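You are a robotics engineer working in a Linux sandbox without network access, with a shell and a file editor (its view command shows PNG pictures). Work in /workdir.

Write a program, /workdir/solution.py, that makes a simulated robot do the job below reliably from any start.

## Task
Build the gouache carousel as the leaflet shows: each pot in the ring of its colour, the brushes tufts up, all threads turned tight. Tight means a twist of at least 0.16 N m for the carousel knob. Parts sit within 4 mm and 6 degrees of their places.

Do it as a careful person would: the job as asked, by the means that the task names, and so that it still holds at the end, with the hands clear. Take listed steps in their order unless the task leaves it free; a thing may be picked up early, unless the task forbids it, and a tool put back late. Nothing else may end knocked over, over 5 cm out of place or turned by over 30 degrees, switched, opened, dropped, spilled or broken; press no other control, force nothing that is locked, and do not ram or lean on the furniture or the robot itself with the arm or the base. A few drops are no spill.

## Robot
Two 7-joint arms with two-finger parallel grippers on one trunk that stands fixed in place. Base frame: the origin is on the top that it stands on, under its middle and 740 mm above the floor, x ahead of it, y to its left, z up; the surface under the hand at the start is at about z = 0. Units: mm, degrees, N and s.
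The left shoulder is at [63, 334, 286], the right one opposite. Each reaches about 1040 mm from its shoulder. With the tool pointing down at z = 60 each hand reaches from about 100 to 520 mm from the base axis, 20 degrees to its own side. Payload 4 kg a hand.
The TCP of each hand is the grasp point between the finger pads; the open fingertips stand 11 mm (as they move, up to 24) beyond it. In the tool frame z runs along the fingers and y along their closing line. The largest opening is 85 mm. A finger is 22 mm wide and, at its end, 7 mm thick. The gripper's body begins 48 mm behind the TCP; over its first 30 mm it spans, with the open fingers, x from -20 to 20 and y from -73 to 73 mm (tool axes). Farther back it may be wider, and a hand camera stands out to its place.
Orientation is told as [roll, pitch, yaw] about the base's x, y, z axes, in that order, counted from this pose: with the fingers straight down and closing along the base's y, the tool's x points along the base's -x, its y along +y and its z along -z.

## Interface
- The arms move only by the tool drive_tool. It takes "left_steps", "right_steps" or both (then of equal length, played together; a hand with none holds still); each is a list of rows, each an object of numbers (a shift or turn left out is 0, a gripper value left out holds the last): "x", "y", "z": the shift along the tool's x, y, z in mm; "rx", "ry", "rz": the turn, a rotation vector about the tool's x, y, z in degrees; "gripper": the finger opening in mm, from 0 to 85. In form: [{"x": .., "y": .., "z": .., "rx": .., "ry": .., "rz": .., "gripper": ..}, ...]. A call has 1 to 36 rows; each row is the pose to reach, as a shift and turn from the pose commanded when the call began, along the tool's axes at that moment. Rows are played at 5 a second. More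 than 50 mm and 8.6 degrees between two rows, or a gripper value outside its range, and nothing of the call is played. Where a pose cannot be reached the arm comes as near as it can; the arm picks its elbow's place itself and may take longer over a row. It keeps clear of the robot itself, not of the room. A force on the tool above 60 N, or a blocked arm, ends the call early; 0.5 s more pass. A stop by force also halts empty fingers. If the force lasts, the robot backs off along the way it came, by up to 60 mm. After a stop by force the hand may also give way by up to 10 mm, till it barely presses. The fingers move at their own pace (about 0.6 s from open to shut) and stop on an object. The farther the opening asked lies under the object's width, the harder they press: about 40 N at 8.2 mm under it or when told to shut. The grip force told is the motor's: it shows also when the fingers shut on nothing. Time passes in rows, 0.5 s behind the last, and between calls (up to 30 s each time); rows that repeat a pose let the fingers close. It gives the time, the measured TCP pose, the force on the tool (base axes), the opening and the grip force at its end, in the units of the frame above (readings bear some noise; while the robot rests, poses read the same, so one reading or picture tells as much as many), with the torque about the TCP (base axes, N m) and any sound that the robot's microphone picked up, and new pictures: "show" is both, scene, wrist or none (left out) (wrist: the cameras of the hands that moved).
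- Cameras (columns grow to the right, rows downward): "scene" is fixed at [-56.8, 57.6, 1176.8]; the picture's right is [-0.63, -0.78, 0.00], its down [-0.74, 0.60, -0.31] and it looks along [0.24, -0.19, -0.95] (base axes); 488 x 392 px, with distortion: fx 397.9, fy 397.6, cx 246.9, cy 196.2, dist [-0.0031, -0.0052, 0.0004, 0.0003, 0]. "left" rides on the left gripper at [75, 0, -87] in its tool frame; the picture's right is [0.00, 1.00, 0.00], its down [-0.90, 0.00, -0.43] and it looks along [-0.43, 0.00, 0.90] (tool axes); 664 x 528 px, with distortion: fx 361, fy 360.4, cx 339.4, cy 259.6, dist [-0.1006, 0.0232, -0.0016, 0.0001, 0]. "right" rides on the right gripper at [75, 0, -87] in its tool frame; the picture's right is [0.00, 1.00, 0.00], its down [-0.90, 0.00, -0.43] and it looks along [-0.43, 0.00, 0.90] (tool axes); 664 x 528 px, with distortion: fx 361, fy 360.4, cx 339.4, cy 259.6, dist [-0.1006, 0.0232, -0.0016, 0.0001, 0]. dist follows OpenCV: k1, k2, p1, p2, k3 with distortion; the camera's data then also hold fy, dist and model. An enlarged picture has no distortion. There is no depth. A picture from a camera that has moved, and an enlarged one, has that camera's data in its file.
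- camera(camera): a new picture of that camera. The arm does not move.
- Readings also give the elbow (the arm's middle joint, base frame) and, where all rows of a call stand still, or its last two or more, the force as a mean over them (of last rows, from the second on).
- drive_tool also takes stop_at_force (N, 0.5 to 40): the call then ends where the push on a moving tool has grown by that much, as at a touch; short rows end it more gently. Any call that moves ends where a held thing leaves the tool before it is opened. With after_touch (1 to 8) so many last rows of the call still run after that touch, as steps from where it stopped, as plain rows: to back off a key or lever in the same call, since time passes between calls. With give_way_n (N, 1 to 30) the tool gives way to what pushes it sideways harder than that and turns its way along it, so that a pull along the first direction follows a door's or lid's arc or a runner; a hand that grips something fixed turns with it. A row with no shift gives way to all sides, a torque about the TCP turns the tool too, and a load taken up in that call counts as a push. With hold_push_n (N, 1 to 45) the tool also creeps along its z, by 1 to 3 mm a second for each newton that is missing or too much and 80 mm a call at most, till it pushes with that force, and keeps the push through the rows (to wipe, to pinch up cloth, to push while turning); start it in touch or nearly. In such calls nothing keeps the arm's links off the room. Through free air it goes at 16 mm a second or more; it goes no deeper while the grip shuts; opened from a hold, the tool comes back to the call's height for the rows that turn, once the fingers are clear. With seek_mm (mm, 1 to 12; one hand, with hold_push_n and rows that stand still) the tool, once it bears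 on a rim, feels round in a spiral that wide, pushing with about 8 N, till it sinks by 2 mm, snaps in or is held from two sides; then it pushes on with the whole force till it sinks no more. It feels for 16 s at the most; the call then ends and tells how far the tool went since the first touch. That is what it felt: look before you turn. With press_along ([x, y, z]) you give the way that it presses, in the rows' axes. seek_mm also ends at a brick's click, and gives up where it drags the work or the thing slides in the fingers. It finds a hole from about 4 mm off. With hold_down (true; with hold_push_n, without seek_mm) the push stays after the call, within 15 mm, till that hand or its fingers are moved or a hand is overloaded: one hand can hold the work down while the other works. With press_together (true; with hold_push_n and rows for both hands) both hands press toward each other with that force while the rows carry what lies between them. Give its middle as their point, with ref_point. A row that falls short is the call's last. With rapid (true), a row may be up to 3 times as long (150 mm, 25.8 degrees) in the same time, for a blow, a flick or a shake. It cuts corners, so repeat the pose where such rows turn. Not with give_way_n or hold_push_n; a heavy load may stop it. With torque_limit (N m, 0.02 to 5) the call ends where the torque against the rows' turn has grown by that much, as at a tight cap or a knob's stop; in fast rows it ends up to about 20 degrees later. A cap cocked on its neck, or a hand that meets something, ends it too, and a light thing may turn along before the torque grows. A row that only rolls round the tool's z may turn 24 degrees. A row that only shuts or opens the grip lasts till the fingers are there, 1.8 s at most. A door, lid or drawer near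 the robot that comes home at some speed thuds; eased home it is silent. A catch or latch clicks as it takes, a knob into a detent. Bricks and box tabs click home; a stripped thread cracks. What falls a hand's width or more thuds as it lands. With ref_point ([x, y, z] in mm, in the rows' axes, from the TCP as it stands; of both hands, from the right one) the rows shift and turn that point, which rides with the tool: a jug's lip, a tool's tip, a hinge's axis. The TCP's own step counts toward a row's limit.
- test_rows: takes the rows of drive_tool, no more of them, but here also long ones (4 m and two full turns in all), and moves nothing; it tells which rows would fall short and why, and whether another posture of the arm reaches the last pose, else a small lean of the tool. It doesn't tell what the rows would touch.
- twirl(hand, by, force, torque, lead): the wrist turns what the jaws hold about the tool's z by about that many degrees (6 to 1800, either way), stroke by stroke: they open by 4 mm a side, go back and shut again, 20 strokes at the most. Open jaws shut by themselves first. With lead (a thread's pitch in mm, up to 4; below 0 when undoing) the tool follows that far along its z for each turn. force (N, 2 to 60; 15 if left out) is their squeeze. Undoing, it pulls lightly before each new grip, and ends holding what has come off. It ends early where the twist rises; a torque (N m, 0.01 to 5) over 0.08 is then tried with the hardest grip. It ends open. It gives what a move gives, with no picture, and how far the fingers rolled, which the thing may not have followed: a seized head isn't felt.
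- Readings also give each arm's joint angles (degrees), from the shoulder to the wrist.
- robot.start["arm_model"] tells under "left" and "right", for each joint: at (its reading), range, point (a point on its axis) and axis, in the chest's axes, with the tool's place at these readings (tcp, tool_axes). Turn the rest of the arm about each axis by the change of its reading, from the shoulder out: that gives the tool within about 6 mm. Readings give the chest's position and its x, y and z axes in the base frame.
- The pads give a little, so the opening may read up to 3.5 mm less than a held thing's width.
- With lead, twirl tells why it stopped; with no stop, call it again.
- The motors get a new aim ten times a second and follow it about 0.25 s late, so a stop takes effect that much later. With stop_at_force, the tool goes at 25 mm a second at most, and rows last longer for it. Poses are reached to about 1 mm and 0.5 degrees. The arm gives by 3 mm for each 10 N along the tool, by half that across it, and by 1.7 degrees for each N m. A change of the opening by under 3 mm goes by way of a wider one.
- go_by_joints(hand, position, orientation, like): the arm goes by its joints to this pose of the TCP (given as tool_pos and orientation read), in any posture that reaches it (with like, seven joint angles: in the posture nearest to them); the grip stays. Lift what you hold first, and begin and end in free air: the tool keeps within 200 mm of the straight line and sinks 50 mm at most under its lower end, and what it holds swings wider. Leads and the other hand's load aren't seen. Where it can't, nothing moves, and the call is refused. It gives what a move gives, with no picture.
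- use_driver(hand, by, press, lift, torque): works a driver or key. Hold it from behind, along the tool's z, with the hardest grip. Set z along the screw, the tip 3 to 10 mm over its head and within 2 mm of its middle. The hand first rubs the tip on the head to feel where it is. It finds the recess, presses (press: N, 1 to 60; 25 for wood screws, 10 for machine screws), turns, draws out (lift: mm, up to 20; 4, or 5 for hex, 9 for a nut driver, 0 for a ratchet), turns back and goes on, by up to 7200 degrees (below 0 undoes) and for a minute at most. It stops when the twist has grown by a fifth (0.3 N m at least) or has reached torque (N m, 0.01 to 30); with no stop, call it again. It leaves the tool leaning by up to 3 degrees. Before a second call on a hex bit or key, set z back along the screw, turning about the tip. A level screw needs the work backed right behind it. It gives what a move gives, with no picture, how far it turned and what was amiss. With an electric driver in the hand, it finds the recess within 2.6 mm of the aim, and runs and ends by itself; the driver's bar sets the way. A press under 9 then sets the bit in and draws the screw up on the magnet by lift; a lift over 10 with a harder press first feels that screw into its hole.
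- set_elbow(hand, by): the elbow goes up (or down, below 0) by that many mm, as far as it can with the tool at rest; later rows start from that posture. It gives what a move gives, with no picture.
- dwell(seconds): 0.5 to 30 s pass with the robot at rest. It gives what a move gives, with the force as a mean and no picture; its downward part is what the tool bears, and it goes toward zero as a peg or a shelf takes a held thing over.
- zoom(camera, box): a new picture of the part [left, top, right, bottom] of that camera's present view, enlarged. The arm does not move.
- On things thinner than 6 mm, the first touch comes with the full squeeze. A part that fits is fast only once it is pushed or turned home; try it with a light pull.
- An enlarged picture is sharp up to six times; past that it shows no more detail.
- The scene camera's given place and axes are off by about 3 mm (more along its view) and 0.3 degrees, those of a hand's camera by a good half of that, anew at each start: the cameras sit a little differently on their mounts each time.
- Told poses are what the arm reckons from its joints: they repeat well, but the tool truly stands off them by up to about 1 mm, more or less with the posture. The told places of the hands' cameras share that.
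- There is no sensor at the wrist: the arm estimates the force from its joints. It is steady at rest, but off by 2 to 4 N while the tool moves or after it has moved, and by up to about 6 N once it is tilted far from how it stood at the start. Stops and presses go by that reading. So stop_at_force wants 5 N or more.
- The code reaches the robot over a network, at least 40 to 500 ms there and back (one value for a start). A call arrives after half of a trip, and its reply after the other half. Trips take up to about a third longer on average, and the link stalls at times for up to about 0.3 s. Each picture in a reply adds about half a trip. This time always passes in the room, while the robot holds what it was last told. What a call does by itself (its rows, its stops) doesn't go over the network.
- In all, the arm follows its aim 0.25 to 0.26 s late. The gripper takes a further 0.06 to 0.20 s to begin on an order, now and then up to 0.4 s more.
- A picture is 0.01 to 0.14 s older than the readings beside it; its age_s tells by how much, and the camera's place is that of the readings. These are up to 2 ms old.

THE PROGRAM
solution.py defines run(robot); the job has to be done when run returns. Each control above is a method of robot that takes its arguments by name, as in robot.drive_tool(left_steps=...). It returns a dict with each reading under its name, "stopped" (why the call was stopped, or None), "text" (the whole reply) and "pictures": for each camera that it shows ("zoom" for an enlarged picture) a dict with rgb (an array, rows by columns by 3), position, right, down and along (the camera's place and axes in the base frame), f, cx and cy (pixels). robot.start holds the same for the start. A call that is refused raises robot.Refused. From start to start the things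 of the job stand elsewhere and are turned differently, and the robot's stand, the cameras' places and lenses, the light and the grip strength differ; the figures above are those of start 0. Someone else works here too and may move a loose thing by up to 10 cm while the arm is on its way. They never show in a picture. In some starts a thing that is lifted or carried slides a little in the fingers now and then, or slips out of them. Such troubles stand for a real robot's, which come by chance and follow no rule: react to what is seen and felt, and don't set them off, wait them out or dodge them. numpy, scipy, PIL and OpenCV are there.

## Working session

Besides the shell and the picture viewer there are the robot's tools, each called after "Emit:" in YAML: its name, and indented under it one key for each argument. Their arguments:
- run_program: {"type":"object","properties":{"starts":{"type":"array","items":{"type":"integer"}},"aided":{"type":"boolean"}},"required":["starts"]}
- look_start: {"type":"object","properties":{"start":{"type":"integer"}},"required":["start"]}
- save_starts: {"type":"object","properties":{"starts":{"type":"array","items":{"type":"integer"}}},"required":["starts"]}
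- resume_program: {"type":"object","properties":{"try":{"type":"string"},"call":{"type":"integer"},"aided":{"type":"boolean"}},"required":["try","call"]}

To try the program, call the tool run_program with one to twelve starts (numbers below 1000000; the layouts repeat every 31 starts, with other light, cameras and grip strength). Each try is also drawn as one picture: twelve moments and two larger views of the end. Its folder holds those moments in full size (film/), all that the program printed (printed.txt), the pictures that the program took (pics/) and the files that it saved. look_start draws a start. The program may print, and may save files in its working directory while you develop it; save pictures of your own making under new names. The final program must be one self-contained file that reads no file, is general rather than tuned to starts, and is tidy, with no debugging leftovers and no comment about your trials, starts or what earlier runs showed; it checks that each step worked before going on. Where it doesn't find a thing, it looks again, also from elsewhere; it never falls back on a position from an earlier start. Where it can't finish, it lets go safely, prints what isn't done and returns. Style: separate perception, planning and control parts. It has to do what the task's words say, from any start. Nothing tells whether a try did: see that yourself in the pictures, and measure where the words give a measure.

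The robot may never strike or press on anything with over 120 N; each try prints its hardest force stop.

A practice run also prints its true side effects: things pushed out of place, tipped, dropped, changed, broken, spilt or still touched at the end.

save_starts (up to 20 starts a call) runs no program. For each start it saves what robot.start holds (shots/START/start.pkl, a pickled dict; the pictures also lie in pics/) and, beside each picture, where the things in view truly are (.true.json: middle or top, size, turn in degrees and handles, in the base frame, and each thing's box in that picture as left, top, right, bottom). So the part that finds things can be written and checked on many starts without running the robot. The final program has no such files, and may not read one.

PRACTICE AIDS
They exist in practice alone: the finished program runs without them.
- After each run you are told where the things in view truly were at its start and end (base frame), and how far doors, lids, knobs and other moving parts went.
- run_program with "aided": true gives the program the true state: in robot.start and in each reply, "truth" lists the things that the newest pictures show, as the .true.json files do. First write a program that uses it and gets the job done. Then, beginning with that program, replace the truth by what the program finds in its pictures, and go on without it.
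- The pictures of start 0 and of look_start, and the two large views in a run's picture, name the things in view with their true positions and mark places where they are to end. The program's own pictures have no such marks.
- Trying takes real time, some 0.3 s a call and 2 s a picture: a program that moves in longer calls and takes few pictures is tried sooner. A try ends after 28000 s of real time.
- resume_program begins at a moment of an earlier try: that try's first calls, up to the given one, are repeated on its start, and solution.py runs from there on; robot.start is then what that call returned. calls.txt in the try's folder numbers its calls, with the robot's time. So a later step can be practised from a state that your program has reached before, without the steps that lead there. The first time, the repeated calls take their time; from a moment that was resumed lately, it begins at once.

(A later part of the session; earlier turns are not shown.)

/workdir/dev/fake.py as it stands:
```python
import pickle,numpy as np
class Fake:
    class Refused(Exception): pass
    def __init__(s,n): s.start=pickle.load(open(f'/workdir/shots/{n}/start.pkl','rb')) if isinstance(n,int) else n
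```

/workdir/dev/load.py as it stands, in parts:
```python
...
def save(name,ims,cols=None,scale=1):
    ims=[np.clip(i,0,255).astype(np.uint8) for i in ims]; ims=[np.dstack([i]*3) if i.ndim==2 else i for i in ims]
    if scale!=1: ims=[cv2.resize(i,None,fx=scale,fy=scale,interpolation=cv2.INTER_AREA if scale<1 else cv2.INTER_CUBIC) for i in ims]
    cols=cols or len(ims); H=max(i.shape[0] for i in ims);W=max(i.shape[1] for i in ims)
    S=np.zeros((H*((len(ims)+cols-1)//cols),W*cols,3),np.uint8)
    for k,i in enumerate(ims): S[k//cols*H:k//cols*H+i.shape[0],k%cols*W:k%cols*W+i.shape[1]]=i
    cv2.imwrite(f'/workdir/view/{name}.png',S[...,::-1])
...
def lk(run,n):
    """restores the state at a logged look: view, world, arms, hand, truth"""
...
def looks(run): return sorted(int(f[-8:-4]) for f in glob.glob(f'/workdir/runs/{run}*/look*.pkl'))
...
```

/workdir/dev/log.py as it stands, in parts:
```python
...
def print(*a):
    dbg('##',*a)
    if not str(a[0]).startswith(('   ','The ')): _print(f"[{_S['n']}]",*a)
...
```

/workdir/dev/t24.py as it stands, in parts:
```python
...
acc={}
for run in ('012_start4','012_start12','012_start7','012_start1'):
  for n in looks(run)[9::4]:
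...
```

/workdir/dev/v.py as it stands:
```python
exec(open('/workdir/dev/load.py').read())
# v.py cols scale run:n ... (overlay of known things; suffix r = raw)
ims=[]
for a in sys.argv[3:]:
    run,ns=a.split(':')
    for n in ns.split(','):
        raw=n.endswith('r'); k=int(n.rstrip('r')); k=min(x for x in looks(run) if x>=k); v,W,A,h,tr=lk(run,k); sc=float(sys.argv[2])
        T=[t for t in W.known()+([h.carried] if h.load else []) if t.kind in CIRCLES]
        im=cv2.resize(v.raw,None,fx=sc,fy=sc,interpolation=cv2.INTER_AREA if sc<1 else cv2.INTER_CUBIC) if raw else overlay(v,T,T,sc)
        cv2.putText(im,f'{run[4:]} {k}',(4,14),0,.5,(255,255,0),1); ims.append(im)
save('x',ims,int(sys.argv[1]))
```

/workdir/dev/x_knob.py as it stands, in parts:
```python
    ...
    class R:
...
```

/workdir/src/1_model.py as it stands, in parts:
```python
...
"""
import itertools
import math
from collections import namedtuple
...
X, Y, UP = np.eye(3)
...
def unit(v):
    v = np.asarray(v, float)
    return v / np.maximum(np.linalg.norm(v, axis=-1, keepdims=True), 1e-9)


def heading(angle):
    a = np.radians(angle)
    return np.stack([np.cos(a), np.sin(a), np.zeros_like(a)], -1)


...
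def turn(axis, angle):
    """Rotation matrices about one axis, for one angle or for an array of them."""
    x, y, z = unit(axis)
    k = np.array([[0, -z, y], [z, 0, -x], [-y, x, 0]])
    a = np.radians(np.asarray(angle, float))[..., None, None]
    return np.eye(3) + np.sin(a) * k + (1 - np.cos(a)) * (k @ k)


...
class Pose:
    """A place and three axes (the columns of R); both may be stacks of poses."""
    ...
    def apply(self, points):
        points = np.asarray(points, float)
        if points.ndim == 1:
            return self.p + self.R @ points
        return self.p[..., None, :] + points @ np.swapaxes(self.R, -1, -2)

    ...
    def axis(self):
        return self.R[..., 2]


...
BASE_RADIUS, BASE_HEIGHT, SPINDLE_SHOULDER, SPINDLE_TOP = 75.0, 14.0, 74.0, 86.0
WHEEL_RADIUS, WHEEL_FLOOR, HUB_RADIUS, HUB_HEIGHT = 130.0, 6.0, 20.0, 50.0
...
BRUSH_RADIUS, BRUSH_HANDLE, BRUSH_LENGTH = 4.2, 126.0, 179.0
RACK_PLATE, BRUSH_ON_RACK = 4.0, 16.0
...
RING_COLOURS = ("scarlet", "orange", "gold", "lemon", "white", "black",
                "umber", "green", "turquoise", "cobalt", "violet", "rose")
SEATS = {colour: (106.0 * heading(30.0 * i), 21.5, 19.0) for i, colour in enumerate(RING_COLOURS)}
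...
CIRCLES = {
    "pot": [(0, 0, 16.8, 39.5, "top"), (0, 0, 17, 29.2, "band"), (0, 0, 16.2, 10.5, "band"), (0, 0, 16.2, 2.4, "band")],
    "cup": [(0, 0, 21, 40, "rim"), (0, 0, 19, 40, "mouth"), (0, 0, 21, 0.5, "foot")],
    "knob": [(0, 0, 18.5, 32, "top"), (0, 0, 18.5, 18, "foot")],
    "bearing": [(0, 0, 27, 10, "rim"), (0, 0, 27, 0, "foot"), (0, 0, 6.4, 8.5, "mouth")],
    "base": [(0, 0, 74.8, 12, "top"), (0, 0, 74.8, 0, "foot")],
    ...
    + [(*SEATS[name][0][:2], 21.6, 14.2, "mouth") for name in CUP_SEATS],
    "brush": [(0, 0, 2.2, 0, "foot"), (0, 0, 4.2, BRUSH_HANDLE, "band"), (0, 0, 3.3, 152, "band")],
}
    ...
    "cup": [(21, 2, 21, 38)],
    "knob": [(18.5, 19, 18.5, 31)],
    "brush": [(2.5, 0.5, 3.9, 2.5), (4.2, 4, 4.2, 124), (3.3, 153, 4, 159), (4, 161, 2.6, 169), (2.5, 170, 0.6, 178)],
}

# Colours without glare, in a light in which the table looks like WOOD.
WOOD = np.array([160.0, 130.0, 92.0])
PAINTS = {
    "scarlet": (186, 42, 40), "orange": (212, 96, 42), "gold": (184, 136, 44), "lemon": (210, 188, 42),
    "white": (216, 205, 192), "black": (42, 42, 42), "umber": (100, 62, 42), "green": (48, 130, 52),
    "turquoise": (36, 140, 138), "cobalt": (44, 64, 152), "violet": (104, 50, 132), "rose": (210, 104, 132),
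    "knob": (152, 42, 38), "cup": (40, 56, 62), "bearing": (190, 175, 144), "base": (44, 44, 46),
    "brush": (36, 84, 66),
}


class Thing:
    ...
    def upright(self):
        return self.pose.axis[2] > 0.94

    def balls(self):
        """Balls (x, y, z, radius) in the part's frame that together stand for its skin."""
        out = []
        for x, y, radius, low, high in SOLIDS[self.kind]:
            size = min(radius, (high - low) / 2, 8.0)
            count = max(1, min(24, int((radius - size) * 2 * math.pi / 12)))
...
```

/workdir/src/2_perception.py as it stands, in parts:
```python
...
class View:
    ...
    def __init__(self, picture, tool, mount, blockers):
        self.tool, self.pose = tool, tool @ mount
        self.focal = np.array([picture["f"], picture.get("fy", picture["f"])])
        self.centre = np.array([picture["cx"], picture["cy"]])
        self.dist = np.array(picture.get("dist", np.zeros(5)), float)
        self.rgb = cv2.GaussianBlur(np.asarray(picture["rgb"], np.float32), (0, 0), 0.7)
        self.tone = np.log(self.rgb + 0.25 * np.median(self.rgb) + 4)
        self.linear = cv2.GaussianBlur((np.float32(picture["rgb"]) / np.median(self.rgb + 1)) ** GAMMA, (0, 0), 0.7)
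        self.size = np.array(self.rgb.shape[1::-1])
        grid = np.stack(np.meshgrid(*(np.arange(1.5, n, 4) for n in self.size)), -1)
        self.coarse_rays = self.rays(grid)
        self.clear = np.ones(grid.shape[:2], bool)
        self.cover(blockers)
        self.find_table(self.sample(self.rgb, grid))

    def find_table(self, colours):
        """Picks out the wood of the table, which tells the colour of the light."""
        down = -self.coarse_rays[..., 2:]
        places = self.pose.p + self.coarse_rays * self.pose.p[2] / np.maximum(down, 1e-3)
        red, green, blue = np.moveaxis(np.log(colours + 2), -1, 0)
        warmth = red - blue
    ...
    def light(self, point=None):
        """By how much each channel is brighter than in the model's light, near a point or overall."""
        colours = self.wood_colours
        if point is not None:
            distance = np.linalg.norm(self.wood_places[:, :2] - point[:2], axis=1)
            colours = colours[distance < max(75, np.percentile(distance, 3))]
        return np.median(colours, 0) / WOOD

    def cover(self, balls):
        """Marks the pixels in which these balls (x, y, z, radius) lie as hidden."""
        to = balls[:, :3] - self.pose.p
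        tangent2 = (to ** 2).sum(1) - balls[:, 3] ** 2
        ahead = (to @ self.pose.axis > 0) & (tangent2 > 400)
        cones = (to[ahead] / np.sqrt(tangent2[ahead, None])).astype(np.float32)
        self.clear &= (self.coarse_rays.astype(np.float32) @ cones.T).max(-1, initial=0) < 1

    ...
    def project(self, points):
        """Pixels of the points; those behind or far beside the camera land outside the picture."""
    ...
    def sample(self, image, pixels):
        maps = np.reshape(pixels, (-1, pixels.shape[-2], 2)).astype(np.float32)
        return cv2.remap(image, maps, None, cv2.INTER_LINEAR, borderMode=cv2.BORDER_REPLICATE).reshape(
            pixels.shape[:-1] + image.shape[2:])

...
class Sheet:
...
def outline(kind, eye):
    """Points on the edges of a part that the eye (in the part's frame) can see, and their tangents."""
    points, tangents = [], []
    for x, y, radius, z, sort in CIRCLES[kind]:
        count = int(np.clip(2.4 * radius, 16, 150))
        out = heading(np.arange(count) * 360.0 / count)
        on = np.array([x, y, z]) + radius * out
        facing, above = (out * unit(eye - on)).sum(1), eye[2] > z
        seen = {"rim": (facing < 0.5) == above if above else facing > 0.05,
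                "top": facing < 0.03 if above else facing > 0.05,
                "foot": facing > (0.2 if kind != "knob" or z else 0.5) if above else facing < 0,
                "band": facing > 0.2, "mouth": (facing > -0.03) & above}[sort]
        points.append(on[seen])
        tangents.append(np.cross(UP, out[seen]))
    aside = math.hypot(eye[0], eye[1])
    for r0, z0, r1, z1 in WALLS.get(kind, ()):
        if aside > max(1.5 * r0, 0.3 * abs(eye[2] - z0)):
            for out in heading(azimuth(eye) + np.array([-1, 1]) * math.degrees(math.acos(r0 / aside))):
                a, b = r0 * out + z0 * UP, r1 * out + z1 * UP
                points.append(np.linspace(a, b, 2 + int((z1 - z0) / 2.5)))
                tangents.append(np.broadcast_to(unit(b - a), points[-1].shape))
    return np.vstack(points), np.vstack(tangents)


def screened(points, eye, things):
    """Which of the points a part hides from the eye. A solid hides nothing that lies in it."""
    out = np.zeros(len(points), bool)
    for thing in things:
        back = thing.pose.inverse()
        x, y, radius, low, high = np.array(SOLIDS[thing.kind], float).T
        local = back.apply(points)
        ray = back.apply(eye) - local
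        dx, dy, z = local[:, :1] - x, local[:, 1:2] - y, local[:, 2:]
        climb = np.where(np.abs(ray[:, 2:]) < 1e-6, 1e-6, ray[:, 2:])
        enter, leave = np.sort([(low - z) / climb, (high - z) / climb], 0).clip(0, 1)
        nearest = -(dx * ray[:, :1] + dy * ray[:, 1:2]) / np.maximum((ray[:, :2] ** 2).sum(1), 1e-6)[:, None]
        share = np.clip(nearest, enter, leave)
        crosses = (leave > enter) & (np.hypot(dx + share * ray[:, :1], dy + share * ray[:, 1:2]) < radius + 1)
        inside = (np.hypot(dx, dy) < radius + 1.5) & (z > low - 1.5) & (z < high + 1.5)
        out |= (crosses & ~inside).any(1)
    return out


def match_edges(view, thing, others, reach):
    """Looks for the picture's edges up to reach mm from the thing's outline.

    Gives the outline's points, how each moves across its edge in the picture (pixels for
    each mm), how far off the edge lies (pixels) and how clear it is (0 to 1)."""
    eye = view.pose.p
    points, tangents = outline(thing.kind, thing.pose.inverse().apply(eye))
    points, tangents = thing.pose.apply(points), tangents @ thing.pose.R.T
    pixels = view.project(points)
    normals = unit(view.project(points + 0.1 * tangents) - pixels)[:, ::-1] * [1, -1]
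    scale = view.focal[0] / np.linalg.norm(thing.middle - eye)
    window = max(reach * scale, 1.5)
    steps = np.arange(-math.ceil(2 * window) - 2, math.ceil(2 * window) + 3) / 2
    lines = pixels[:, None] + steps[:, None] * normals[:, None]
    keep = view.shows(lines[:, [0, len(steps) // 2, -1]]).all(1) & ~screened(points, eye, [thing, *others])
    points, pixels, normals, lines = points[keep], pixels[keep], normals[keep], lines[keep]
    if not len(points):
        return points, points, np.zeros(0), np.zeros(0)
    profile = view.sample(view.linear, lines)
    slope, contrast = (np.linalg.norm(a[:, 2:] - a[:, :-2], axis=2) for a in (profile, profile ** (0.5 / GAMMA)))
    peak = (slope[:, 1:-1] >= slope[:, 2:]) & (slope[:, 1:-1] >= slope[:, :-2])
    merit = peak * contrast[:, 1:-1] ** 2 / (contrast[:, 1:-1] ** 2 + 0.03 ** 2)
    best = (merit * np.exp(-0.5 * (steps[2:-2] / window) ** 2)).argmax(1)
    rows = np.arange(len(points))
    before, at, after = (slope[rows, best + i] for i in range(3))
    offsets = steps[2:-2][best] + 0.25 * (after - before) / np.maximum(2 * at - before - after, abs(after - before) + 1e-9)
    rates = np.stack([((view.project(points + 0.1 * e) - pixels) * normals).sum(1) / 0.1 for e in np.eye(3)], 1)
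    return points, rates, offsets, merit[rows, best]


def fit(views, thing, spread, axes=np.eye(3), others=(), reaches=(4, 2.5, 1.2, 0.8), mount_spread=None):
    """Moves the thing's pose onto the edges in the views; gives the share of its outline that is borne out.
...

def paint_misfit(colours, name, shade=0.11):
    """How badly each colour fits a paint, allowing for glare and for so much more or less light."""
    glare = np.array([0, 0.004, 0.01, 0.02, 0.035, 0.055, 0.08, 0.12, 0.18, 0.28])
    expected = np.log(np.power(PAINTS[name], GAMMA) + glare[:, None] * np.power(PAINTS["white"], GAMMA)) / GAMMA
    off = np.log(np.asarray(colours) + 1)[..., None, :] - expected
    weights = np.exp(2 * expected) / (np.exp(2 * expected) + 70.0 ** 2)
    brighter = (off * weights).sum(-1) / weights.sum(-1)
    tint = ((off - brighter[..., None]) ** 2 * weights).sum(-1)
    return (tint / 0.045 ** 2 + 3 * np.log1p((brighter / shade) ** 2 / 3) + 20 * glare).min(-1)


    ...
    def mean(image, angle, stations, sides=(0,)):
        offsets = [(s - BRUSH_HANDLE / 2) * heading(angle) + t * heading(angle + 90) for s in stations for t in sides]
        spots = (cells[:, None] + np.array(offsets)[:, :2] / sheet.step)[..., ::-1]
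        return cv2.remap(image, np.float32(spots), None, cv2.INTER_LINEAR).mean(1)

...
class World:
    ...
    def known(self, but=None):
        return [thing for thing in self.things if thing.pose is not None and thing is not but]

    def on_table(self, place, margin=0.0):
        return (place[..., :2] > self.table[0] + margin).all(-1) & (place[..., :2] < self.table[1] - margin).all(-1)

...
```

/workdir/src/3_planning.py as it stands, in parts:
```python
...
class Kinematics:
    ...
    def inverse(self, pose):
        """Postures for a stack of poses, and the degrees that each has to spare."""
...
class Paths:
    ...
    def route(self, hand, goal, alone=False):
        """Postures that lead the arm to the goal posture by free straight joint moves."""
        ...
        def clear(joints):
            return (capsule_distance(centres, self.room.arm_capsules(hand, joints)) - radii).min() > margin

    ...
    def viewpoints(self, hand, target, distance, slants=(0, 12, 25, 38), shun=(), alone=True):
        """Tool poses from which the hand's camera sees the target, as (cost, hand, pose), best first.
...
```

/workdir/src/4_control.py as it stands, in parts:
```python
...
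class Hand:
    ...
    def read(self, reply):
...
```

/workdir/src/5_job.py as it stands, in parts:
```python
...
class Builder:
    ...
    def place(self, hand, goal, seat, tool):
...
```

Emit:
resume_program:
  try: "012_start4"
  call: 109
  aided: true

```text
start 4: the program ran to its end; ended at 458 s after 37 calls; force stops 0; side effects: none; picture: runs/013_start4/film.png
truly, at the start (base frame, mm): bearing ring middle [194.0, 252.0, 5.0], turned 129.0 degrees; paint wheel middle [535.0, 564.0, 25.0], turned -103.0 degrees; small lemon gouache pot middle [329.0, -37.0, 20.0], turned 85.0 degrees; small gold gouache pot middle [484.0, -128.0, 20.0], turned 17.0 degrees; small orange gouache pot middle [468.0, 9.0, 20.0], turned 10.0 degrees; small scarlet gouache pot middle [379.0, 27.0, 20.0], turned 30.0 degrees; small rose gouache pot middle [94.0, -87.0, 20.0], turned 172.0 degrees; small violet gouache pot middle [175.0, -200.0, 20.0], turned -24.0 degrees; small cobalt gouache pot middle [384.0, -137.0, 20.0], turned -140.0 degrees; small turquoise gouache pot middle [155.0, -296.0, 20.0], turned 27.0 degrees; small green gouache pot middle [160.0, 89.0, 20.0], turned 177.0 degrees; small umber gouache pot middle [247.0, -44.0, 20.0], turned -80.0 degrees; small black gouache pot middle [469.0, 85.0, 20.0], turned -99.0 degrees; small white gouache pot middle [261.0, -132.0, 20.0], turned -96.0 degrees; rinsing cup middle [472.0, 272.0, 20.0], turned 159.0 degrees; rinsing cup middle [384.0, -278.0, 20.0], turned 150.0 degrees
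truly, at the end (base frame, mm): bearing ring middle [335.0, 185.0, 19.0], turned 150.0 degrees; paint wheel middle [335.0, 185.0, 49.0], turned 0.0 degrees; small lemon gouache pot middle [329.0, -37.0, 20.0], turned 85.0 degrees; small gold gouache pot middle [484.0, -128.0, 20.0], turned 17.0 degrees; small orange gouache pot middle [468.0, 9.0, 20.0], turned 10.0 degrees; small scarlet gouache pot middle [379.0, 27.0, 20.0], turned 30.0 degrees; small rose gouache pot middle [94.0, -87.0, 20.0], turned 172.0 degrees; small violet gouache pot middle [175.0, -200.0, 20.0], turned -24.0 degrees; small cobalt gouache pot middle [384.0, -137.0, 20.0], turned -140.0 degrees; small turquoise gouache pot middle [155.0, -296.0, 20.0], turned 27.0 degrees; small green gouache pot middle [160.0, 89.0, 20.0], turned 177.0 degrees; small black gouache pot middle [469.0, 85.0, 20.0], turned -99.0 degrees; small white gouache pot middle [261.0, -132.0, 20.0], turned -96.0 degrees; rinsing cup middle [472.0, 272.0, 20.0], turned 159.0 degrees; rinsing cup middle [384.0, -278.0, 20.0], turned 150.0 degrees; gouache brush middle [191.0, 513.0, 16.0], turned -6.0 degrees
open [0.04, 0.08, 0.13] [70.3, 46.5, 15.7, 72.9, -11.9, 61.5, -108.4] [('wheel', 0.0, [24.0, 74.0])]
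shut [0.01, 0.06, 0.12] 37.7 35.3
1.5 124.2 0.38 37.7 [('wheel', 0.0, [24.0, 74.0])] 
1.5 122.8 0.4 37.7 [('wheel', 0.0, [24.0, 74.0])] 
1.5 121.2 0.34 37.7 [('wheel', 0.0, [24.0, 74.0])] 
1.5 120.7 0.7 37.7 [('wheel', 0.0, [24.0, 74.0])] 
1.5 119.2 0.91 37.7 [('wheel', 0.0, [24.0, 74.0])] 
1.5 118.0 0.95 37.7 [('wheel', 0.0, [24.0, 74.0])] 
1.5 116.3 0.93 38.0 [('wheel', 0.0, [24.0, 74.0])] 
1.5 114.8 0.82 38.0 [('wheel', 0.0, [24.0, 74.0])] 
1.5 113.0 0.83 38.0 [('wheel', 0.0, [24.0, 74.0])] 
1.5 111.6 0.79 38.0 [('wheel', 0.0, [24.0, 74.0])] 
1.5 110.1 0.73 38.0 [('wheel', 0.0, [24.0, 74.0])] 
1.5 108.3 0.6 38.0 [('wheel', 0.0, [24.0, 74.0])] 
-1.5 108.5 -0.09 38.0 [('wheel', 0.0, [24.0, 74.0])] 
-1.5 109.8 -0.15 38.0 [('wheel', 0.0, [24.0, 74.0])] 
-1.5 111.4 -0.18 38.0 [('wheel', 0.0, [24.0, 74.0])] 
-1.5 112.7 -0.21 38.0 [('wheel', 0.0, [24.0, 74.0])] 
-1.5 114.3 -0.12 38.0 [('wheel', 0.0, [24.0, 74.0])] 
open [-0.06, 0.05, 0.12]
```

```bash
cd /workdir && python3 - <<'E'
exec(open('/workdir/dev/load.py').read())
print([n for n in looks('012_start4') if 95<n<120])
for n in [n for n in looks('012_start4') if 95<n<120]:
    v,W,A,h,tr=lk('012_start4',n); print(n,[(t['name'],t['centre'],t['yaw']) for t in tr if 'pot' not in t['name']])
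v,W,A,h,tr=lk('012_start4',104)
print(h.side,h.pose.p,A.left.pose.p)
o=A.paths.viewpoints(A.left,W.base.pose.p+70*UP,280,slants=(60,70),alone=False)
for c,hh,p in o[:3]:
    q=hh.arm.inverse(p)[0]
    try: r=A.paths.route(hh,q)
    except NoWay: continue
    print(len(r),dict(position=p.p.round(1).tolist(),orientation=Rotation.from_matrix(p.R@REST_AXES.T).as_euler('xyz',degrees=True).round(1).tolist(),like=q.round(1).tolist()))
E
```

```text
[98, 102, 104, 111, 116, 118]
98 [('bearing ring', [335.0, 185.0, 19.0], 150.0), ('paint wheel', [335.0, 185.0, 49.0], 0.0), ('rinsing cup', [472.0, 272.0, 20.0], 159.0), ('rinsing cup', [384.0, -278.0, 20.0], 150.0)]
102 [('bearing ring', [335.0, 185.0, 19.0], 150.0), ('paint wheel', [335.0, 185.0, 49.0], 0.0), ('rinsing cup', [472.0, 272.0, 20.0], 159.0), ('rinsing cup', [384.0, -278.0, 20.0], 150.0)]
104 [('bearing ring', [335.0, 185.0, 19.0], 150.0), ('paint wheel', [335.0, 185.0, 49.0], 0.0), ('rinsing cup', [472.0, 272.0, 20.0], 159.0), ('rinsing cup', [384.0, -278.0, 20.0], 150.0)]
111 [('bearing ring', [335.0, 185.0, 19.0], 150.0), ('paint wheel', [335.0, 185.0, 49.0], 0.0), ('rinsing cup', [472.0, 272.0, 20.0], 159.0), ('rinsing cup', [384.0, -278.0, 20.0], 150.0)]
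116 [('bearing ring', [335.0, 185.0, 19.0], 150.0), ('paint wheel', [335.0, 185.0, 49.0], 0.0), ('rinsing cup', [472.0, 272.0, 20.0], 159.0), ('rinsing cup', [384.0, -278.0, 20.0], 150.0)]
118 [('bearing ring', [335.0, 185.0, 19.0], 150.0), ('paint wheel', [335.0, 185.0, 49.0], 0.0), ('rinsing cup', [472.0, 272.0, 20.0], 159.0), ('rinsing cup', [384.0, -278.0, 20.0], 150.0)]
right [335.4 185.8 138.2] [427.3 427.5 329.5]
1 {'position': [313.0, 311.0, 202.5], 'orientation': [-0.0, -45.5, -80.0], 'like': [-42.7, 17.6, 0.0, 130.7, -40.8, 66.8, -28.8]}
1 {'position': [455.3, 228.8, 202.5], 'orientation': [0.0, -45.5, -160.0], 'like': [2.5, 49.7, 0.0, 66.4, -16.5, 106.5, -21.0]}
1 {'position': [361.0, 331.8, 178.3], 'orientation': [0.0, -55.5, -100.0], 'like': [-36.2, 37.8, 0.0, 109.5, -35.3, 81.1, -22.3]}
```

```bash
cd /workdir && ls runs/013_start4/pics | tail -40 | tr '\n' ' '; python3 - <<'E'
exec(open('/workdir/dev/load.py').read())
fs=sorted(glob.glob('/workdir/runs/013_start4/pics/*right.png'))[-18:]
ims=[]
for k in (0,1,3,5,8,12,13,17):
    im=cv2.imread(fs[k])[...,::-1][250:450,240:440].astype(float); ims.append(255*(im/255)**0.8)
save('x',ims,4,1.8)
E
```

```text
139_right.json 139_right.png 142_right.json 142_right.png 144_right.json 144_right.png 146_right.json 146_right.png 148_right.json 148_right.png 150_right.json 150_right.png 152_right.json 152_right.png 154_right.json 154_right.png 156_right.json 156_right.png 158_right.json 158_right.png 161_right.json 161_right.png 163_right.json 163_right.png 165_right.json 165_right.png 167_right.json 167_right.png 169_right.json 169_right.png 171_right.json 171_right.png 173_right.json 173_right.png 175_right.json 175_right.png 
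```

View /workdir/view/x.png

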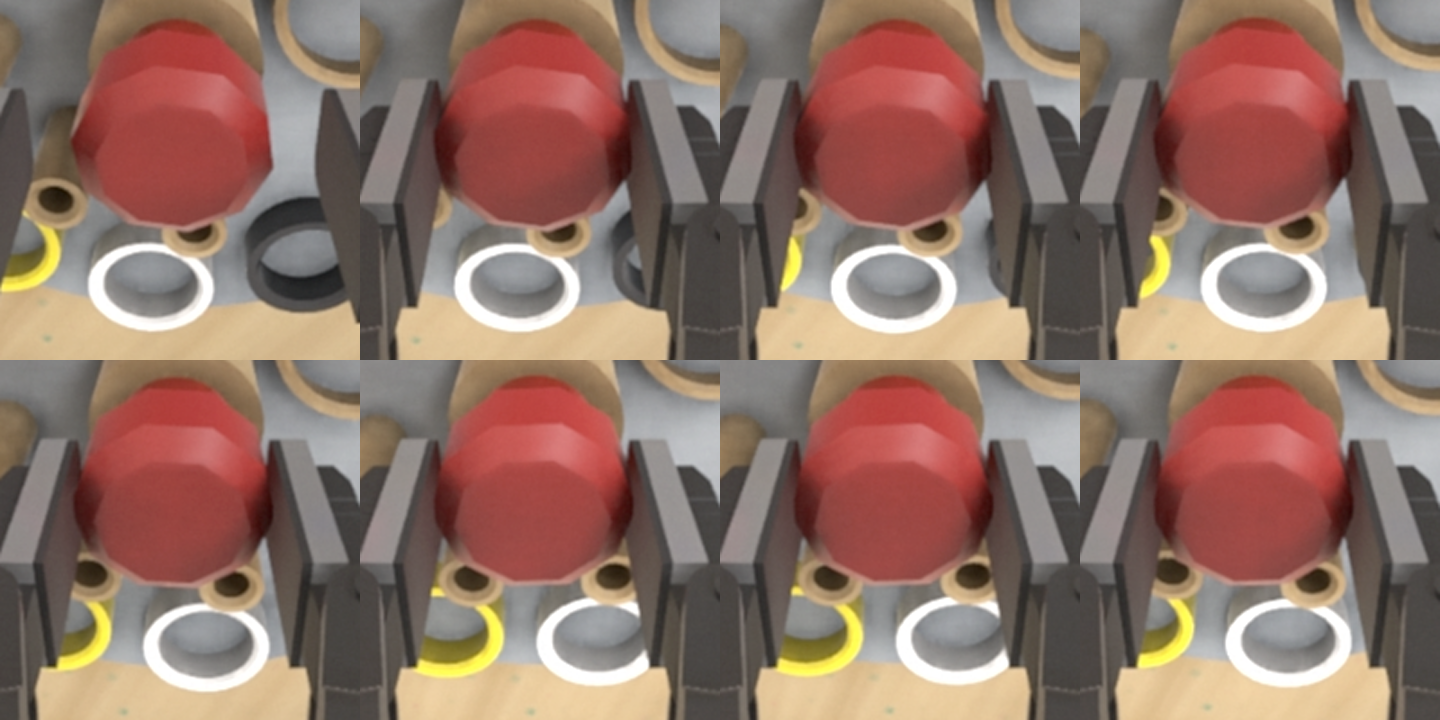

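```bash
cd /workdir && cp -r src src_v1 && python3 - <<'E'
import re
p='src/1_model.py'; s=open(p).read()
s=s.replace("import itertools\n","import functools\nimport itertools\n")
s=s.replace('''    "pot": [(0, 0, 16.8, 39.5, "top"), (0, 0, 17, 29.2, "band"), (0, 0, 16.2, 10.5, "band"), (0, 0, 16.2, 2.4, "band")],
    "cup": [(0, 0, 21, 40, "rim"), (0, 0, 19, 40, "mouth"), (0, 0, 21, 0.5, "foot")],
    "knob": [(0, 0, 18.5, 32, "top"), (0, 0, 18.5, 18, "foot")],
    "bearing": [(0, 0, 27, 10, "rim"), (0, 0, 27, 0, "foot"), (0, 0, 6.4, 8.5, "mouth")],''','''    "pot": [(0, 0, 16.8, 39.5, "top"), (0, 0, 16.9, 29, "band"), (0, 0, 16.2, 10.5, "band"), (0, 0, 16.1, 2.3, "band"),
            (0, 0, 15.7, 0.3, "sole")],
    "cup": [(0, 0, 21, 40, "rim"), (0, 0, 19, 40, "mouth"), (0, 0, 20.8, 0.5, "foot")],
    "knob": [(0, 0, 18.5, 32, "top"), (0, 0, 18.5, 18, "foot"), (0, 0, 12.3, 0, "sole"), (0, 0, 14.5, 36, "crown")],
    "bearing": [(0, 0, 27.1, 10, "rim"), (0, 0, 27.1, 0, "foot"), (0, 0, 6.4, 8.5, "mouth")],''')
s=s.replace('''    "brush": [(0, 0, 2.2, 0, "foot"), (0, 0, 4.2, BRUSH_HANDLE, "band"), (0, 0, 3.3, 152, "band")],''','''    "brush": [(0, 0, 3.0, 0, "foot"), (0, 0, 4.2, BRUSH_HANDLE, "band"), (0, 0, 3.55, 152, "band")],''')
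s=s.replace('''    "knob": [(18.5, 19, 18.5, 31)],
    "brush": [(2.5, 0.5, 3.9, 2.5), (4.2, 4, 4.2, 124), (3.3, 153, 4, 159), (4, 161, 2.6, 169), (2.5, 170, 0.6, 178)],
}
''','''    "knob": [(18.5, 19, 18.5, 31), (12.2, 1, 12.2, 8)],
    "brush": [(3, 0.5, 4, 2.5), (4.2, 4, 4.2, 124), (3.6, 153, 4.3, 159), (4.3, 161, 3, 169), (2.9, 170, 1, 179)],
}

# Skins as shapes turned round (x, y): rows of radius, z and the paint from there on (None for the part's own).
SKINS = {
    "pot": [(0, 0, [(0, 0, "white"), (16, 0, "white"), (16.2, 2.3, None), (16.2, 10.5, "white"), (16.2, 29, None),
                    (17, 29, None), (17, 40, None), (0, 40, None)])],
    "cup": [(0, 0, [(0, 0, "glaze"), (21, 0, "glaze"), (21, 40, "glaze"), (19, 40, None), (0, 40, None)])],
    "knob": [(0, 0, [(0, 0, None), (12.2, 0, None), (12.2, 18, None), (18.5, 18, None), (18.5, 32, None),
                     (14.5, 36, None), (0, 36, None)])],
    "bearing": [(0, 0, [(6.4, 0, None), (27, 0, None), (27, 10, None), (6.4, 10, None)])],
    "base": [(0, 0, [(75, 0, None), (75, 14, None), (6, 14, None)]),
             (0, 0, [(6, 14, "steel"), (6, SPINDLE_TOP, "steel"), (0, SPINDLE_TOP, None)])],
    "wheel": [(0, 0, [(WHEEL_RADIUS, 0, None), (WHEEL_RADIUS, WHEEL_FLOOR, None), (HUB_RADIUS, WHEEL_FLOOR, None)]),
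              (0, 0, [(HUB_RADIUS, WHEEL_FLOOR, "beech"), (HUB_RADIUS, HUB_HEIGHT, "beech"), (7, HUB_HEIGHT, None)])]
    + [(at[0], at[1], [(r, z, name if name in RING_COLOURS else "beech") for r, z in
                       ((radius, WHEEL_FLOOR), (radius, rim), (radius - 4.5, rim), (radius - 4.5, WHEEL_FLOOR))])
       for name, (at, radius, rim) in SEATS.items()],
    "brush": [(0, 0, [(4.2, 0, None), (4.2, BRUSH_HANDLE, "steel"), (3.6, 152, "umber"), (4.3, 160, "umber"), (1, 179, None)])],
    "rack": [(x, y, [(32, RACK_PLATE, "white"), (0, RACK_PLATE, None)]) for x in (26, 76, 126) for y in (-25, 25)],
}
''')
s=s.replace('''    "brush": (36, 84, 66),
}
''','''    "brush": (36, 84, 66), "wheel": (104, 106, 108), "glaze": (124, 156, 168), "steel": (170, 164, 152),
    "beech": (190, 155, 110), "wood": tuple(WOOD),
}
PAINT_NAMES = list(PAINTS)
Skin = namedtuple("Skin", "points normals areas paints shapes")


@functools.lru_cache(maxsize=None)
def skin(kind, paint, step):
    """Points about a step apart on a part, each with its normal, its area, its paint and the number of its shape."""
    rings = []
    for shape, (x, y, rows) in enumerate(SKINS[kind]):
        for (r0, z0, name), (r1, z1, _) in zip(rows, rows[1:]):
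            length = math.hypot(r1 - r0, z1 - z0)
            count = max(1, round(length / step))
            for share in (np.arange(count) + 0.5) / count:
                radius = r0 + share * (r1 - r0)
                around = max(6, round(2 * math.pi * radius / step))
                out = heading((np.arange(around) + 0.38 * len(rings)) * 360.0 / around)
                rings.append(([x, y, z0 + share * (z1 - z0)] + radius * out, ((z1 - z0) * out + (r0 - r1) * UP) / length,
                              np.full(around, 2 * math.pi * radius * length / count / around),
                              np.full(around, PAINT_NAMES.index(name or paint)), np.full(around, shape)))
    return Skin(*(np.concatenate(column) for column in zip(*rings)))
''')
s=s.replace('''        return self.pose.axis[2] > 0.94
''','''        return self.pose.axis[2] > 0.94

    @property
    def standing(self):
        """Whether it stands squarely on the table."""
        return self.pose.axis[2] > 0.9999 and abs(self.pose.p[2]) < 0.1
''')
open(p,'w').write(s)

p='src/2_perception.py'; s=open(p).read()
s=s.replace('''        self.cover(blockers)
        self.find_table(self.sample(self.rgb, grid))

    def find_table(self, colours):
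        """Picks out the wood of the table, which tells the colour of the light."""
        down = -self.coarse_rays[..., 2:]
        places = self.pose.p + self.coarse_rays * self.pose.p[2] / np.maximum(down, 1e-3)
''','''        self.coarse_rgb = self.sample(self.rgb, grid)
        self.coarse_places = self.pose.p + self.coarse_rays * self.pose.p[2] / np.maximum(-self.coarse_rays[..., 2:], 1e-3)
        self.cover(blockers)
        self.find_table(self.coarse_places, self.coarse_rgb)

    def find_table(self, places, colours):
        """Picks out the wood of the table, which tells the colour of the light."""
''')
s=s.replace('''                "foot": facing > (0.2 if kind != "knob" or z else 0.5) if above else facing < 0,
                "band": facing > 0.2, "mouth": (facing > -0.03) & above}[sort]''','''                "foot": facing > 0.2 if above else facing < 0,
                "sole": facing > 0.7 if above else facing < 0,
                "crown": (facing > 0.7) != above if abs(eye[2] - z) < 0.6 * math.hypot(*eye[:2]) else facing > 1,
                "band": facing > 0.2, "mouth": (facing > -0.03) & above}[sort]''')
s=s.replace('''    """Which of the points a part hides from the eye. A solid hides nothing that lies in it."""''','''    """Which of the points a part hides from the eye. A solid hides nothing that lies on or high up in it."""''')
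s=s.replace('''        inside = (np.hypot(dx, dy) < radius + 1.5) & (z > low - 1.5) & (z < high + 1.5)
        out |= (crosses & ~inside).any(1)''','''        sunk = high - 2.5 if thing is not owner else low - 1.5
        inside = (np.hypot(dx, dy) < radius + 1.5) & (z > sunk) & (z < high + 1.5)
        out |= (crosses & ~inside).any(1)''')
s=s.replace("def screened(points, eye, things):","def screened(points, eye, things, owner=None):")
s=s.replace("A solid hides nothing that lies on or high up in it.","The points' owner hides none that lie in it.")
s=s.replace("~screened(points, eye, [thing, *others])","~screened(points, eye, [thing, *others], thing)")
open(p,'w').write(s)
E
python3 - <<'E'
exec(open('/workdir/dev/load.py').read())
for n in looks('012_start4')[:12]:
    v,W,A,h,tr=lk('012_start4',n)
    for t in tr or []:
        if 'brush' in t['name'] or 'rack' in t['name']: print(n,t)
E
python3 dev/v.py 3 0.7 012_start4:395r,400r,405r,430r,445r,452r
```

```text
9 {'name': 'gouache brush', 'centre': [191.0, 513.0, 16.0], 'size': [9.0, 9.0, 178.0], 'yaw': -6.0, 'tilt': 90, 'foot_top_z': [11.0, 22.0]}
13 {'name': 'gouache brush', 'centre': [191.0, 513.0, 16.0], 'size': [9.0, 9.0, 178.0], 'yaw': -6.0, 'tilt': 90, 'foot_top_z': [11.0, 22.0]}
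```

View /workdir/view/x.png

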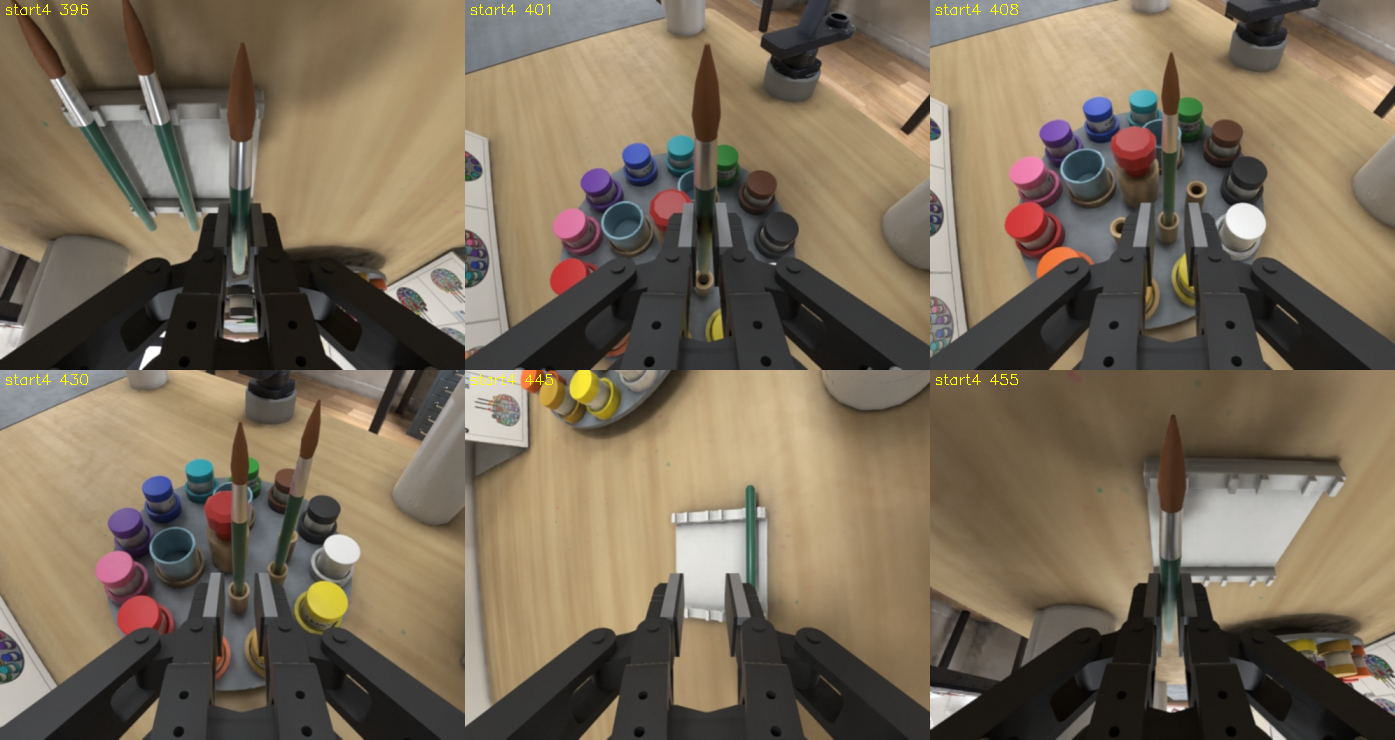

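```bash
cd /workdir && cat >> src/2_perception.py <<'E'


def likeness(colours):
    """How well each colour fits each paint, from 0 to 1, whether that is lit from above or by the table."""
    levels, index = np.unique(np.round(np.log(colours.reshape(-1, 3) + 8) / 0.04), axis=0, return_inverse=True)
    colours = np.maximum(np.exp(0.04 * levels) - 8, 0)
    lights = [(level * (WOOD / WOOD[1]) ** bounce, cost) for level, bounce, cost in ((1, 0, 0), (0.75, 0.25, 0.5), (0.6, 0.5, 3))]
    misfits = [paint_misfit(colours, name, 0.5, 90) if name == "wood" else
               np.min([paint_misfit(colours / light, name, 0.2) + cost for light, cost in lights], 0) for name in PAINT_NAMES]
    return np.exp(-np.float32(misfits).T / 10)[index.ravel()]


class Clues:
    """For each paint, where a view shows it though nothing known accounts for it (1), or shows something else (-1)."""

    def __init__(self, view, world, but):
        self.view = view
        likes = likeness(view.coarse_rgb / view.light()).reshape(*view.clear.shape, -1)
        self.depth = np.float32(np.linalg.norm(view.coarse_places - view.pose.p, axis=-1))
        judged = world.on_table(view.coarse_places)
        accounted = likes[..., PAINT_NAMES.index("wood")]
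        for thing in world.known(but):
            points, _, _, paints, shapes = skin(thing.kind, thing.paint, 2.5)
            points = thing.pose.apply(points)
            for shape in np.unique(shapes):
                depth = self.depth_of(points[shapes == shape])
                covered = cv2.dilate(np.uint8(depth < 1e4), np.ones((3, 3), np.uint8)) > 0
                accounted = np.maximum(accounted, covered * likes[..., np.unique(paints[shapes == shape])].max(-1))
                self.depth, judged = np.minimum(self.depth, depth), judged | covered
        self.evidence = (likes - accounted[..., None]) * (judged & view.clear)[..., None]

    def cells(self, points):
        """The coarse cells in which the points show, and whether they lie in the picture at all."""
        pixels = self.view.project(points)
        column, row = (np.clip(pixels[..., i], 0, self.view.size[i] - 1).astype(int) // 4 for i in (0, 1))
        return row, column, ((pixels >= 0) & (pixels < self.view.size)).all(-1)

    def depth_of(self, points):
        row, column, inside = self.cells(points)
        depth = np.full(self.depth.shape, 1e4, np.float32)
        np.minimum.at(depth, (row[inside], column[inside]), np.linalg.norm(points[inside] - self.view.pose.p, axis=1))
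        return cv2.morphologyEx(depth, cv2.MORPH_OPEN, np.ones((3, 3), np.uint8))

    def in_view(self, points):
        """The cells of the points, and whether nothing known hides them."""
        row, column, inside = self.cells(points)
        return row, column, inside & (np.linalg.norm(points - self.view.pose.p, axis=-1) < self.depth[row, column] + 6)

    def traces(self, thing):
        """Where any paint of the thing shows unaccounted for."""
        return self.evidence[..., np.unique(skin(thing.kind, thing.paint, 2.5).paints)].max(-1)

    def suspects(self, thing):
        """Places at which the thing may be, likeliest first."""
        size = 3.0 if thing.kind == "brush" else 0.6 * thing.radius
        own = self.evidence[..., PAINT_NAMES.index(thing.paint)]
        width = size * self.view.focal[0] / 4 / np.median(self.depth)
        traces, own = (cv2.GaussianBlur(np.float32(np.maximum(image, 0)), (0, 0), width) for image in (self.traces(thing), own))
        score = np.sqrt(traces * np.maximum(own, 0.03))
        rows, columns = np.nonzero((score >= cv2.dilate(score, np.ones((15, 15), np.uint8))) & (score > 0.1))
        order = np.argsort(-score[rows, columns])
        rows, columns = rows[order], columns[order]
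        return self.view.pose.p + self.view.coarse_rays[rows, columns] * (self.depth[rows, columns, None] - min(thing.radius, 20))


def resemblance(clues, thing, poses):
    """How far the clues bear the thing out at each of a stack of poses, from -1 to 1."""
    points, normals, areas, paints, _ = skin(thing.kind, thing.paint, {"wheel": 14.0, "base": 12.0}.get(thing.kind, 5.0))
    points, normals = poses.apply(points), normals @ np.swapaxes(poses.R, -1, -2)
    total, seen = 0.0, 0.0
    for clue in clues:
        row, column, shown = clue.in_view(points)
        facing = areas * np.maximum((normals * unit(clue.view.pose.p - points)).sum(-1), 0)
        total += (facing * shown * clue.evidence[row, column, paints]).sum(-1)
        seen += facing.sum(-1)
    return total / seen - 0.04 * np.maximum(-points[..., 2].min(-1) - 1, 0)


def likely_poses(clues, thing, place):
    """Poses near the place that fit the clues, best first, from a random search that starts where they agree."""
    random = np.random.default_rng(0)
    reach = max(thing.radius, thing.height * 0.8) + 35
    spots = random.uniform([*(place[:2] - reach), 0], [*(place[:2] + reach), max(place[2], 40) + 70], (300000, 3))
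    agreement = 0.0
    for clue in clues:
        row, column, shown = clue.in_view(spots)
        agreement += shown * clue.traces(thing)[row, column]
    spots = spots[np.argsort(-agreement)[:max(30, (agreement > 0.6 * agreement.max()).sum())]]
    first, second = random.choice(spots, (2, 1500))
    if thing.kind in ("wheel", "base"):
        axes = unit(UP + random.normal(0, 0.15, first.shape))
        middles = spots.mean(0) + random.normal(0, 12, first.shape)
    else:
        axes = unit(first - second + random.normal(0, 1, first.shape))
        middles = (first + second) / 2 + axes * random.normal(0, thing.height / 6, (len(axes), 1))
    across = unit(np.cross(axes, random.normal(0, 1, axes.shape)))
    turns = np.stack([across, np.cross(axes, across), axes], -1)

    def poses(middles, turns):
        return Pose(middles - thing.height / 2 * turns[..., 2], turns)

    scores = resemblance(clues, thing, poses(middles, turns))
    lever = math.hypot(thing.radius, thing.height / 2) * 0.6
    for count, step in zip((40,) * 6 + (20,) * 8, np.geomspace(7, 0.8, 14)):
        best = np.argsort(-scores)[:count]
        middles, turns, scores = middles[best], turns[best], scores[best]
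        steps = step * random.uniform(0.2, 1, (count, 20, 1))
        new_middles = middles[:, None] + steps * random.normal(0, 1, (count, 20, 3))
        new_turns = Rotation.from_rotvec((steps / lever * random.normal(0, 1, (count, 20, 3))).reshape(-1, 3)).as_matrix()
        new_turns = new_turns.reshape(count, 20, 3, 3) @ turns[:, None]
        new_middles[:, :2], new_turns[:, :2] = middles[:, None], turns[:, None] @ turn(X, [0, 180])
        new_scores = resemblance(clues, thing, poses(new_middles, new_turns))
        best = np.arange(count), new_scores.argmax(1)
        middles, turns, scores = new_middles[best], new_turns[best], new_scores[best]
    chosen = []
    for i in np.argsort(-scores):
        if all(np.linalg.norm(middles[i] - middles[j]) + lever * np.linalg.norm(turns[i, :, 2] - turns[j, :, 2]) > 4 for j in chosen):
            chosen.append(i)
    return [poses(middles[i], turns[i] @ flip) for i in chosen[:4] for flip in turn(X, [0, 180])]


def recognise(clues, thing, place, others):
    """The pose of the thing near the place, in whatever way it lies, with its resemblance and its edges' support."""
    views = [clue.view for clue in clues]
    results = []
    for pose in likely_poses(clues, thing, place):
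        guess = thing.at(pose)
        support = fit(views, guess, [3, 3, 3, 6, 6, 6], others=others, reaches=(4, 2.5, 1.5, 1.2, 0.8, 0.6))
        results.append((guess.pose, resemblance(clues, guess, guess.pose), support))
    return sorted(results, key=lambda result: -result[1] - result[2])
E
python3 - <<'E'
p='/workdir/src/2_perception.py'; s=open(p).read()
s=s.replace("def paint_misfit(colours, name, shade=0.11):","def paint_misfit(colours, name, shade=0.11, matt=20):")
s=s.replace("+ 20 * glare).min(-1)","+ matt * glare).min(-1)")
open(p,'w').write(s)
E
cat > dev/t25.py <<'E'
exec(open('/workdir/dev/load.py').read())
ims=[]
for run,ns,name,p in (('012_start12',(324,336,340,349),'white',[302,-277,17]),('012_start7',(319,325,369,415),'turquoise',[351,-185,16])):
    C=[]
    for n in ns:
        v,W,A,h,tr=lk(run,n); t=[x for x in W.pots if x.paint==name][0]; t.pose=None
        t0=time.time(); c=Clues(v,W,t); C.append(c); print(n,round(time.time()-t0,1),c.suspects(t).round().tolist())
        e=c.evidence; ims.append(np.vstack([v.coarse_rgb/v.light(),np.dstack([e[...,PAINT_NAMES.index(name)],e[...,PAINT_NAMES.index('white')],e[...,PAINT_NAMES.index('white')]])*127+127]))
    t0=time.time()
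    for P,r,s in recognise(C[1:],t,np.array(p)+[10,-10,0],W.known(t)): print(t.at(P).middle,P.axis,round(r,3),round(s,3))
    print(time.time()-t0)
save('x',ims,4,2)
E
python3 dev/t25.py
```

```text
324 0.2 [[302.0, -286.0, 16.0]]
336 0.1 [[300.0, -280.0, 16.0]]
340 0.1 [[301.0, -280.0, 15.0]]
349 0.1 [[305.0, -281.0, 16.0]]
[ 301.34 -276.6    15.84] [ 0.14  0.99 -0.01] 0.685 0.573
[ 301.37 -276.71   15.94] [0.14 0.99 0.01] 0.694 0.557
[ 301.37 -276.74   16.  ] [0.14 0.99 0.01] 0.692 0.558
[ 301.6  -276.86   16.49] [-0.09 -1.   -0.03] 0.669 0.422
[ 301.46 -276.38   18.32] [-0.18 -0.98  0.1 ] 0.666 0.407
[ 302.3  -276.82   18.85] [-0.1  -0.99  0.08] 0.656 0.413
[ 301.54 -279.01   20.42] [-0.13 -0.06 -0.99] 0.647 0.273
[ 301.79 -280.71   20.9 ] [0.18 0.04 0.98] 0.61 0.306
1.9474921226501465
319 0.2 [[344.0, -190.0, 15.0]]
325 0.1 [[363.0, -187.0, 17.0]]
369 0.2 [[362.0, -187.0, 17.0]]
415 0.1 [[363.0, -188.0, 17.0]]
[ 350.8  -185.01   16.8 ] [ 0.98 -0.17 -0.05] 0.654 0.73
[ 350.83 -184.95   15.6 ] [ 0.98 -0.17 -0.04] 0.619 0.758
[ 350.75 -184.89   14.87] [ 0.98 -0.17 -0.04] 0.585 0.768
[ 351.55 -184.56   16.63] [-0.98  0.2  -0.05] 0.547 0.602
[ 350.59 -184.34   15.89] [-0.98  0.18  0.04] 0.583 0.551
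[ 351.42 -185.2    25.77] [-0.98  0.16  0.1 ] 0.496 0.411
[ 349.36 -185.16   20.45] [ 0.13  0.03 -0.99] 0.409 0.402
[ 349.   -185.36   20.48] [-0.09 -0.07  0.99] 0.194 0.363
1.83046555519104
```

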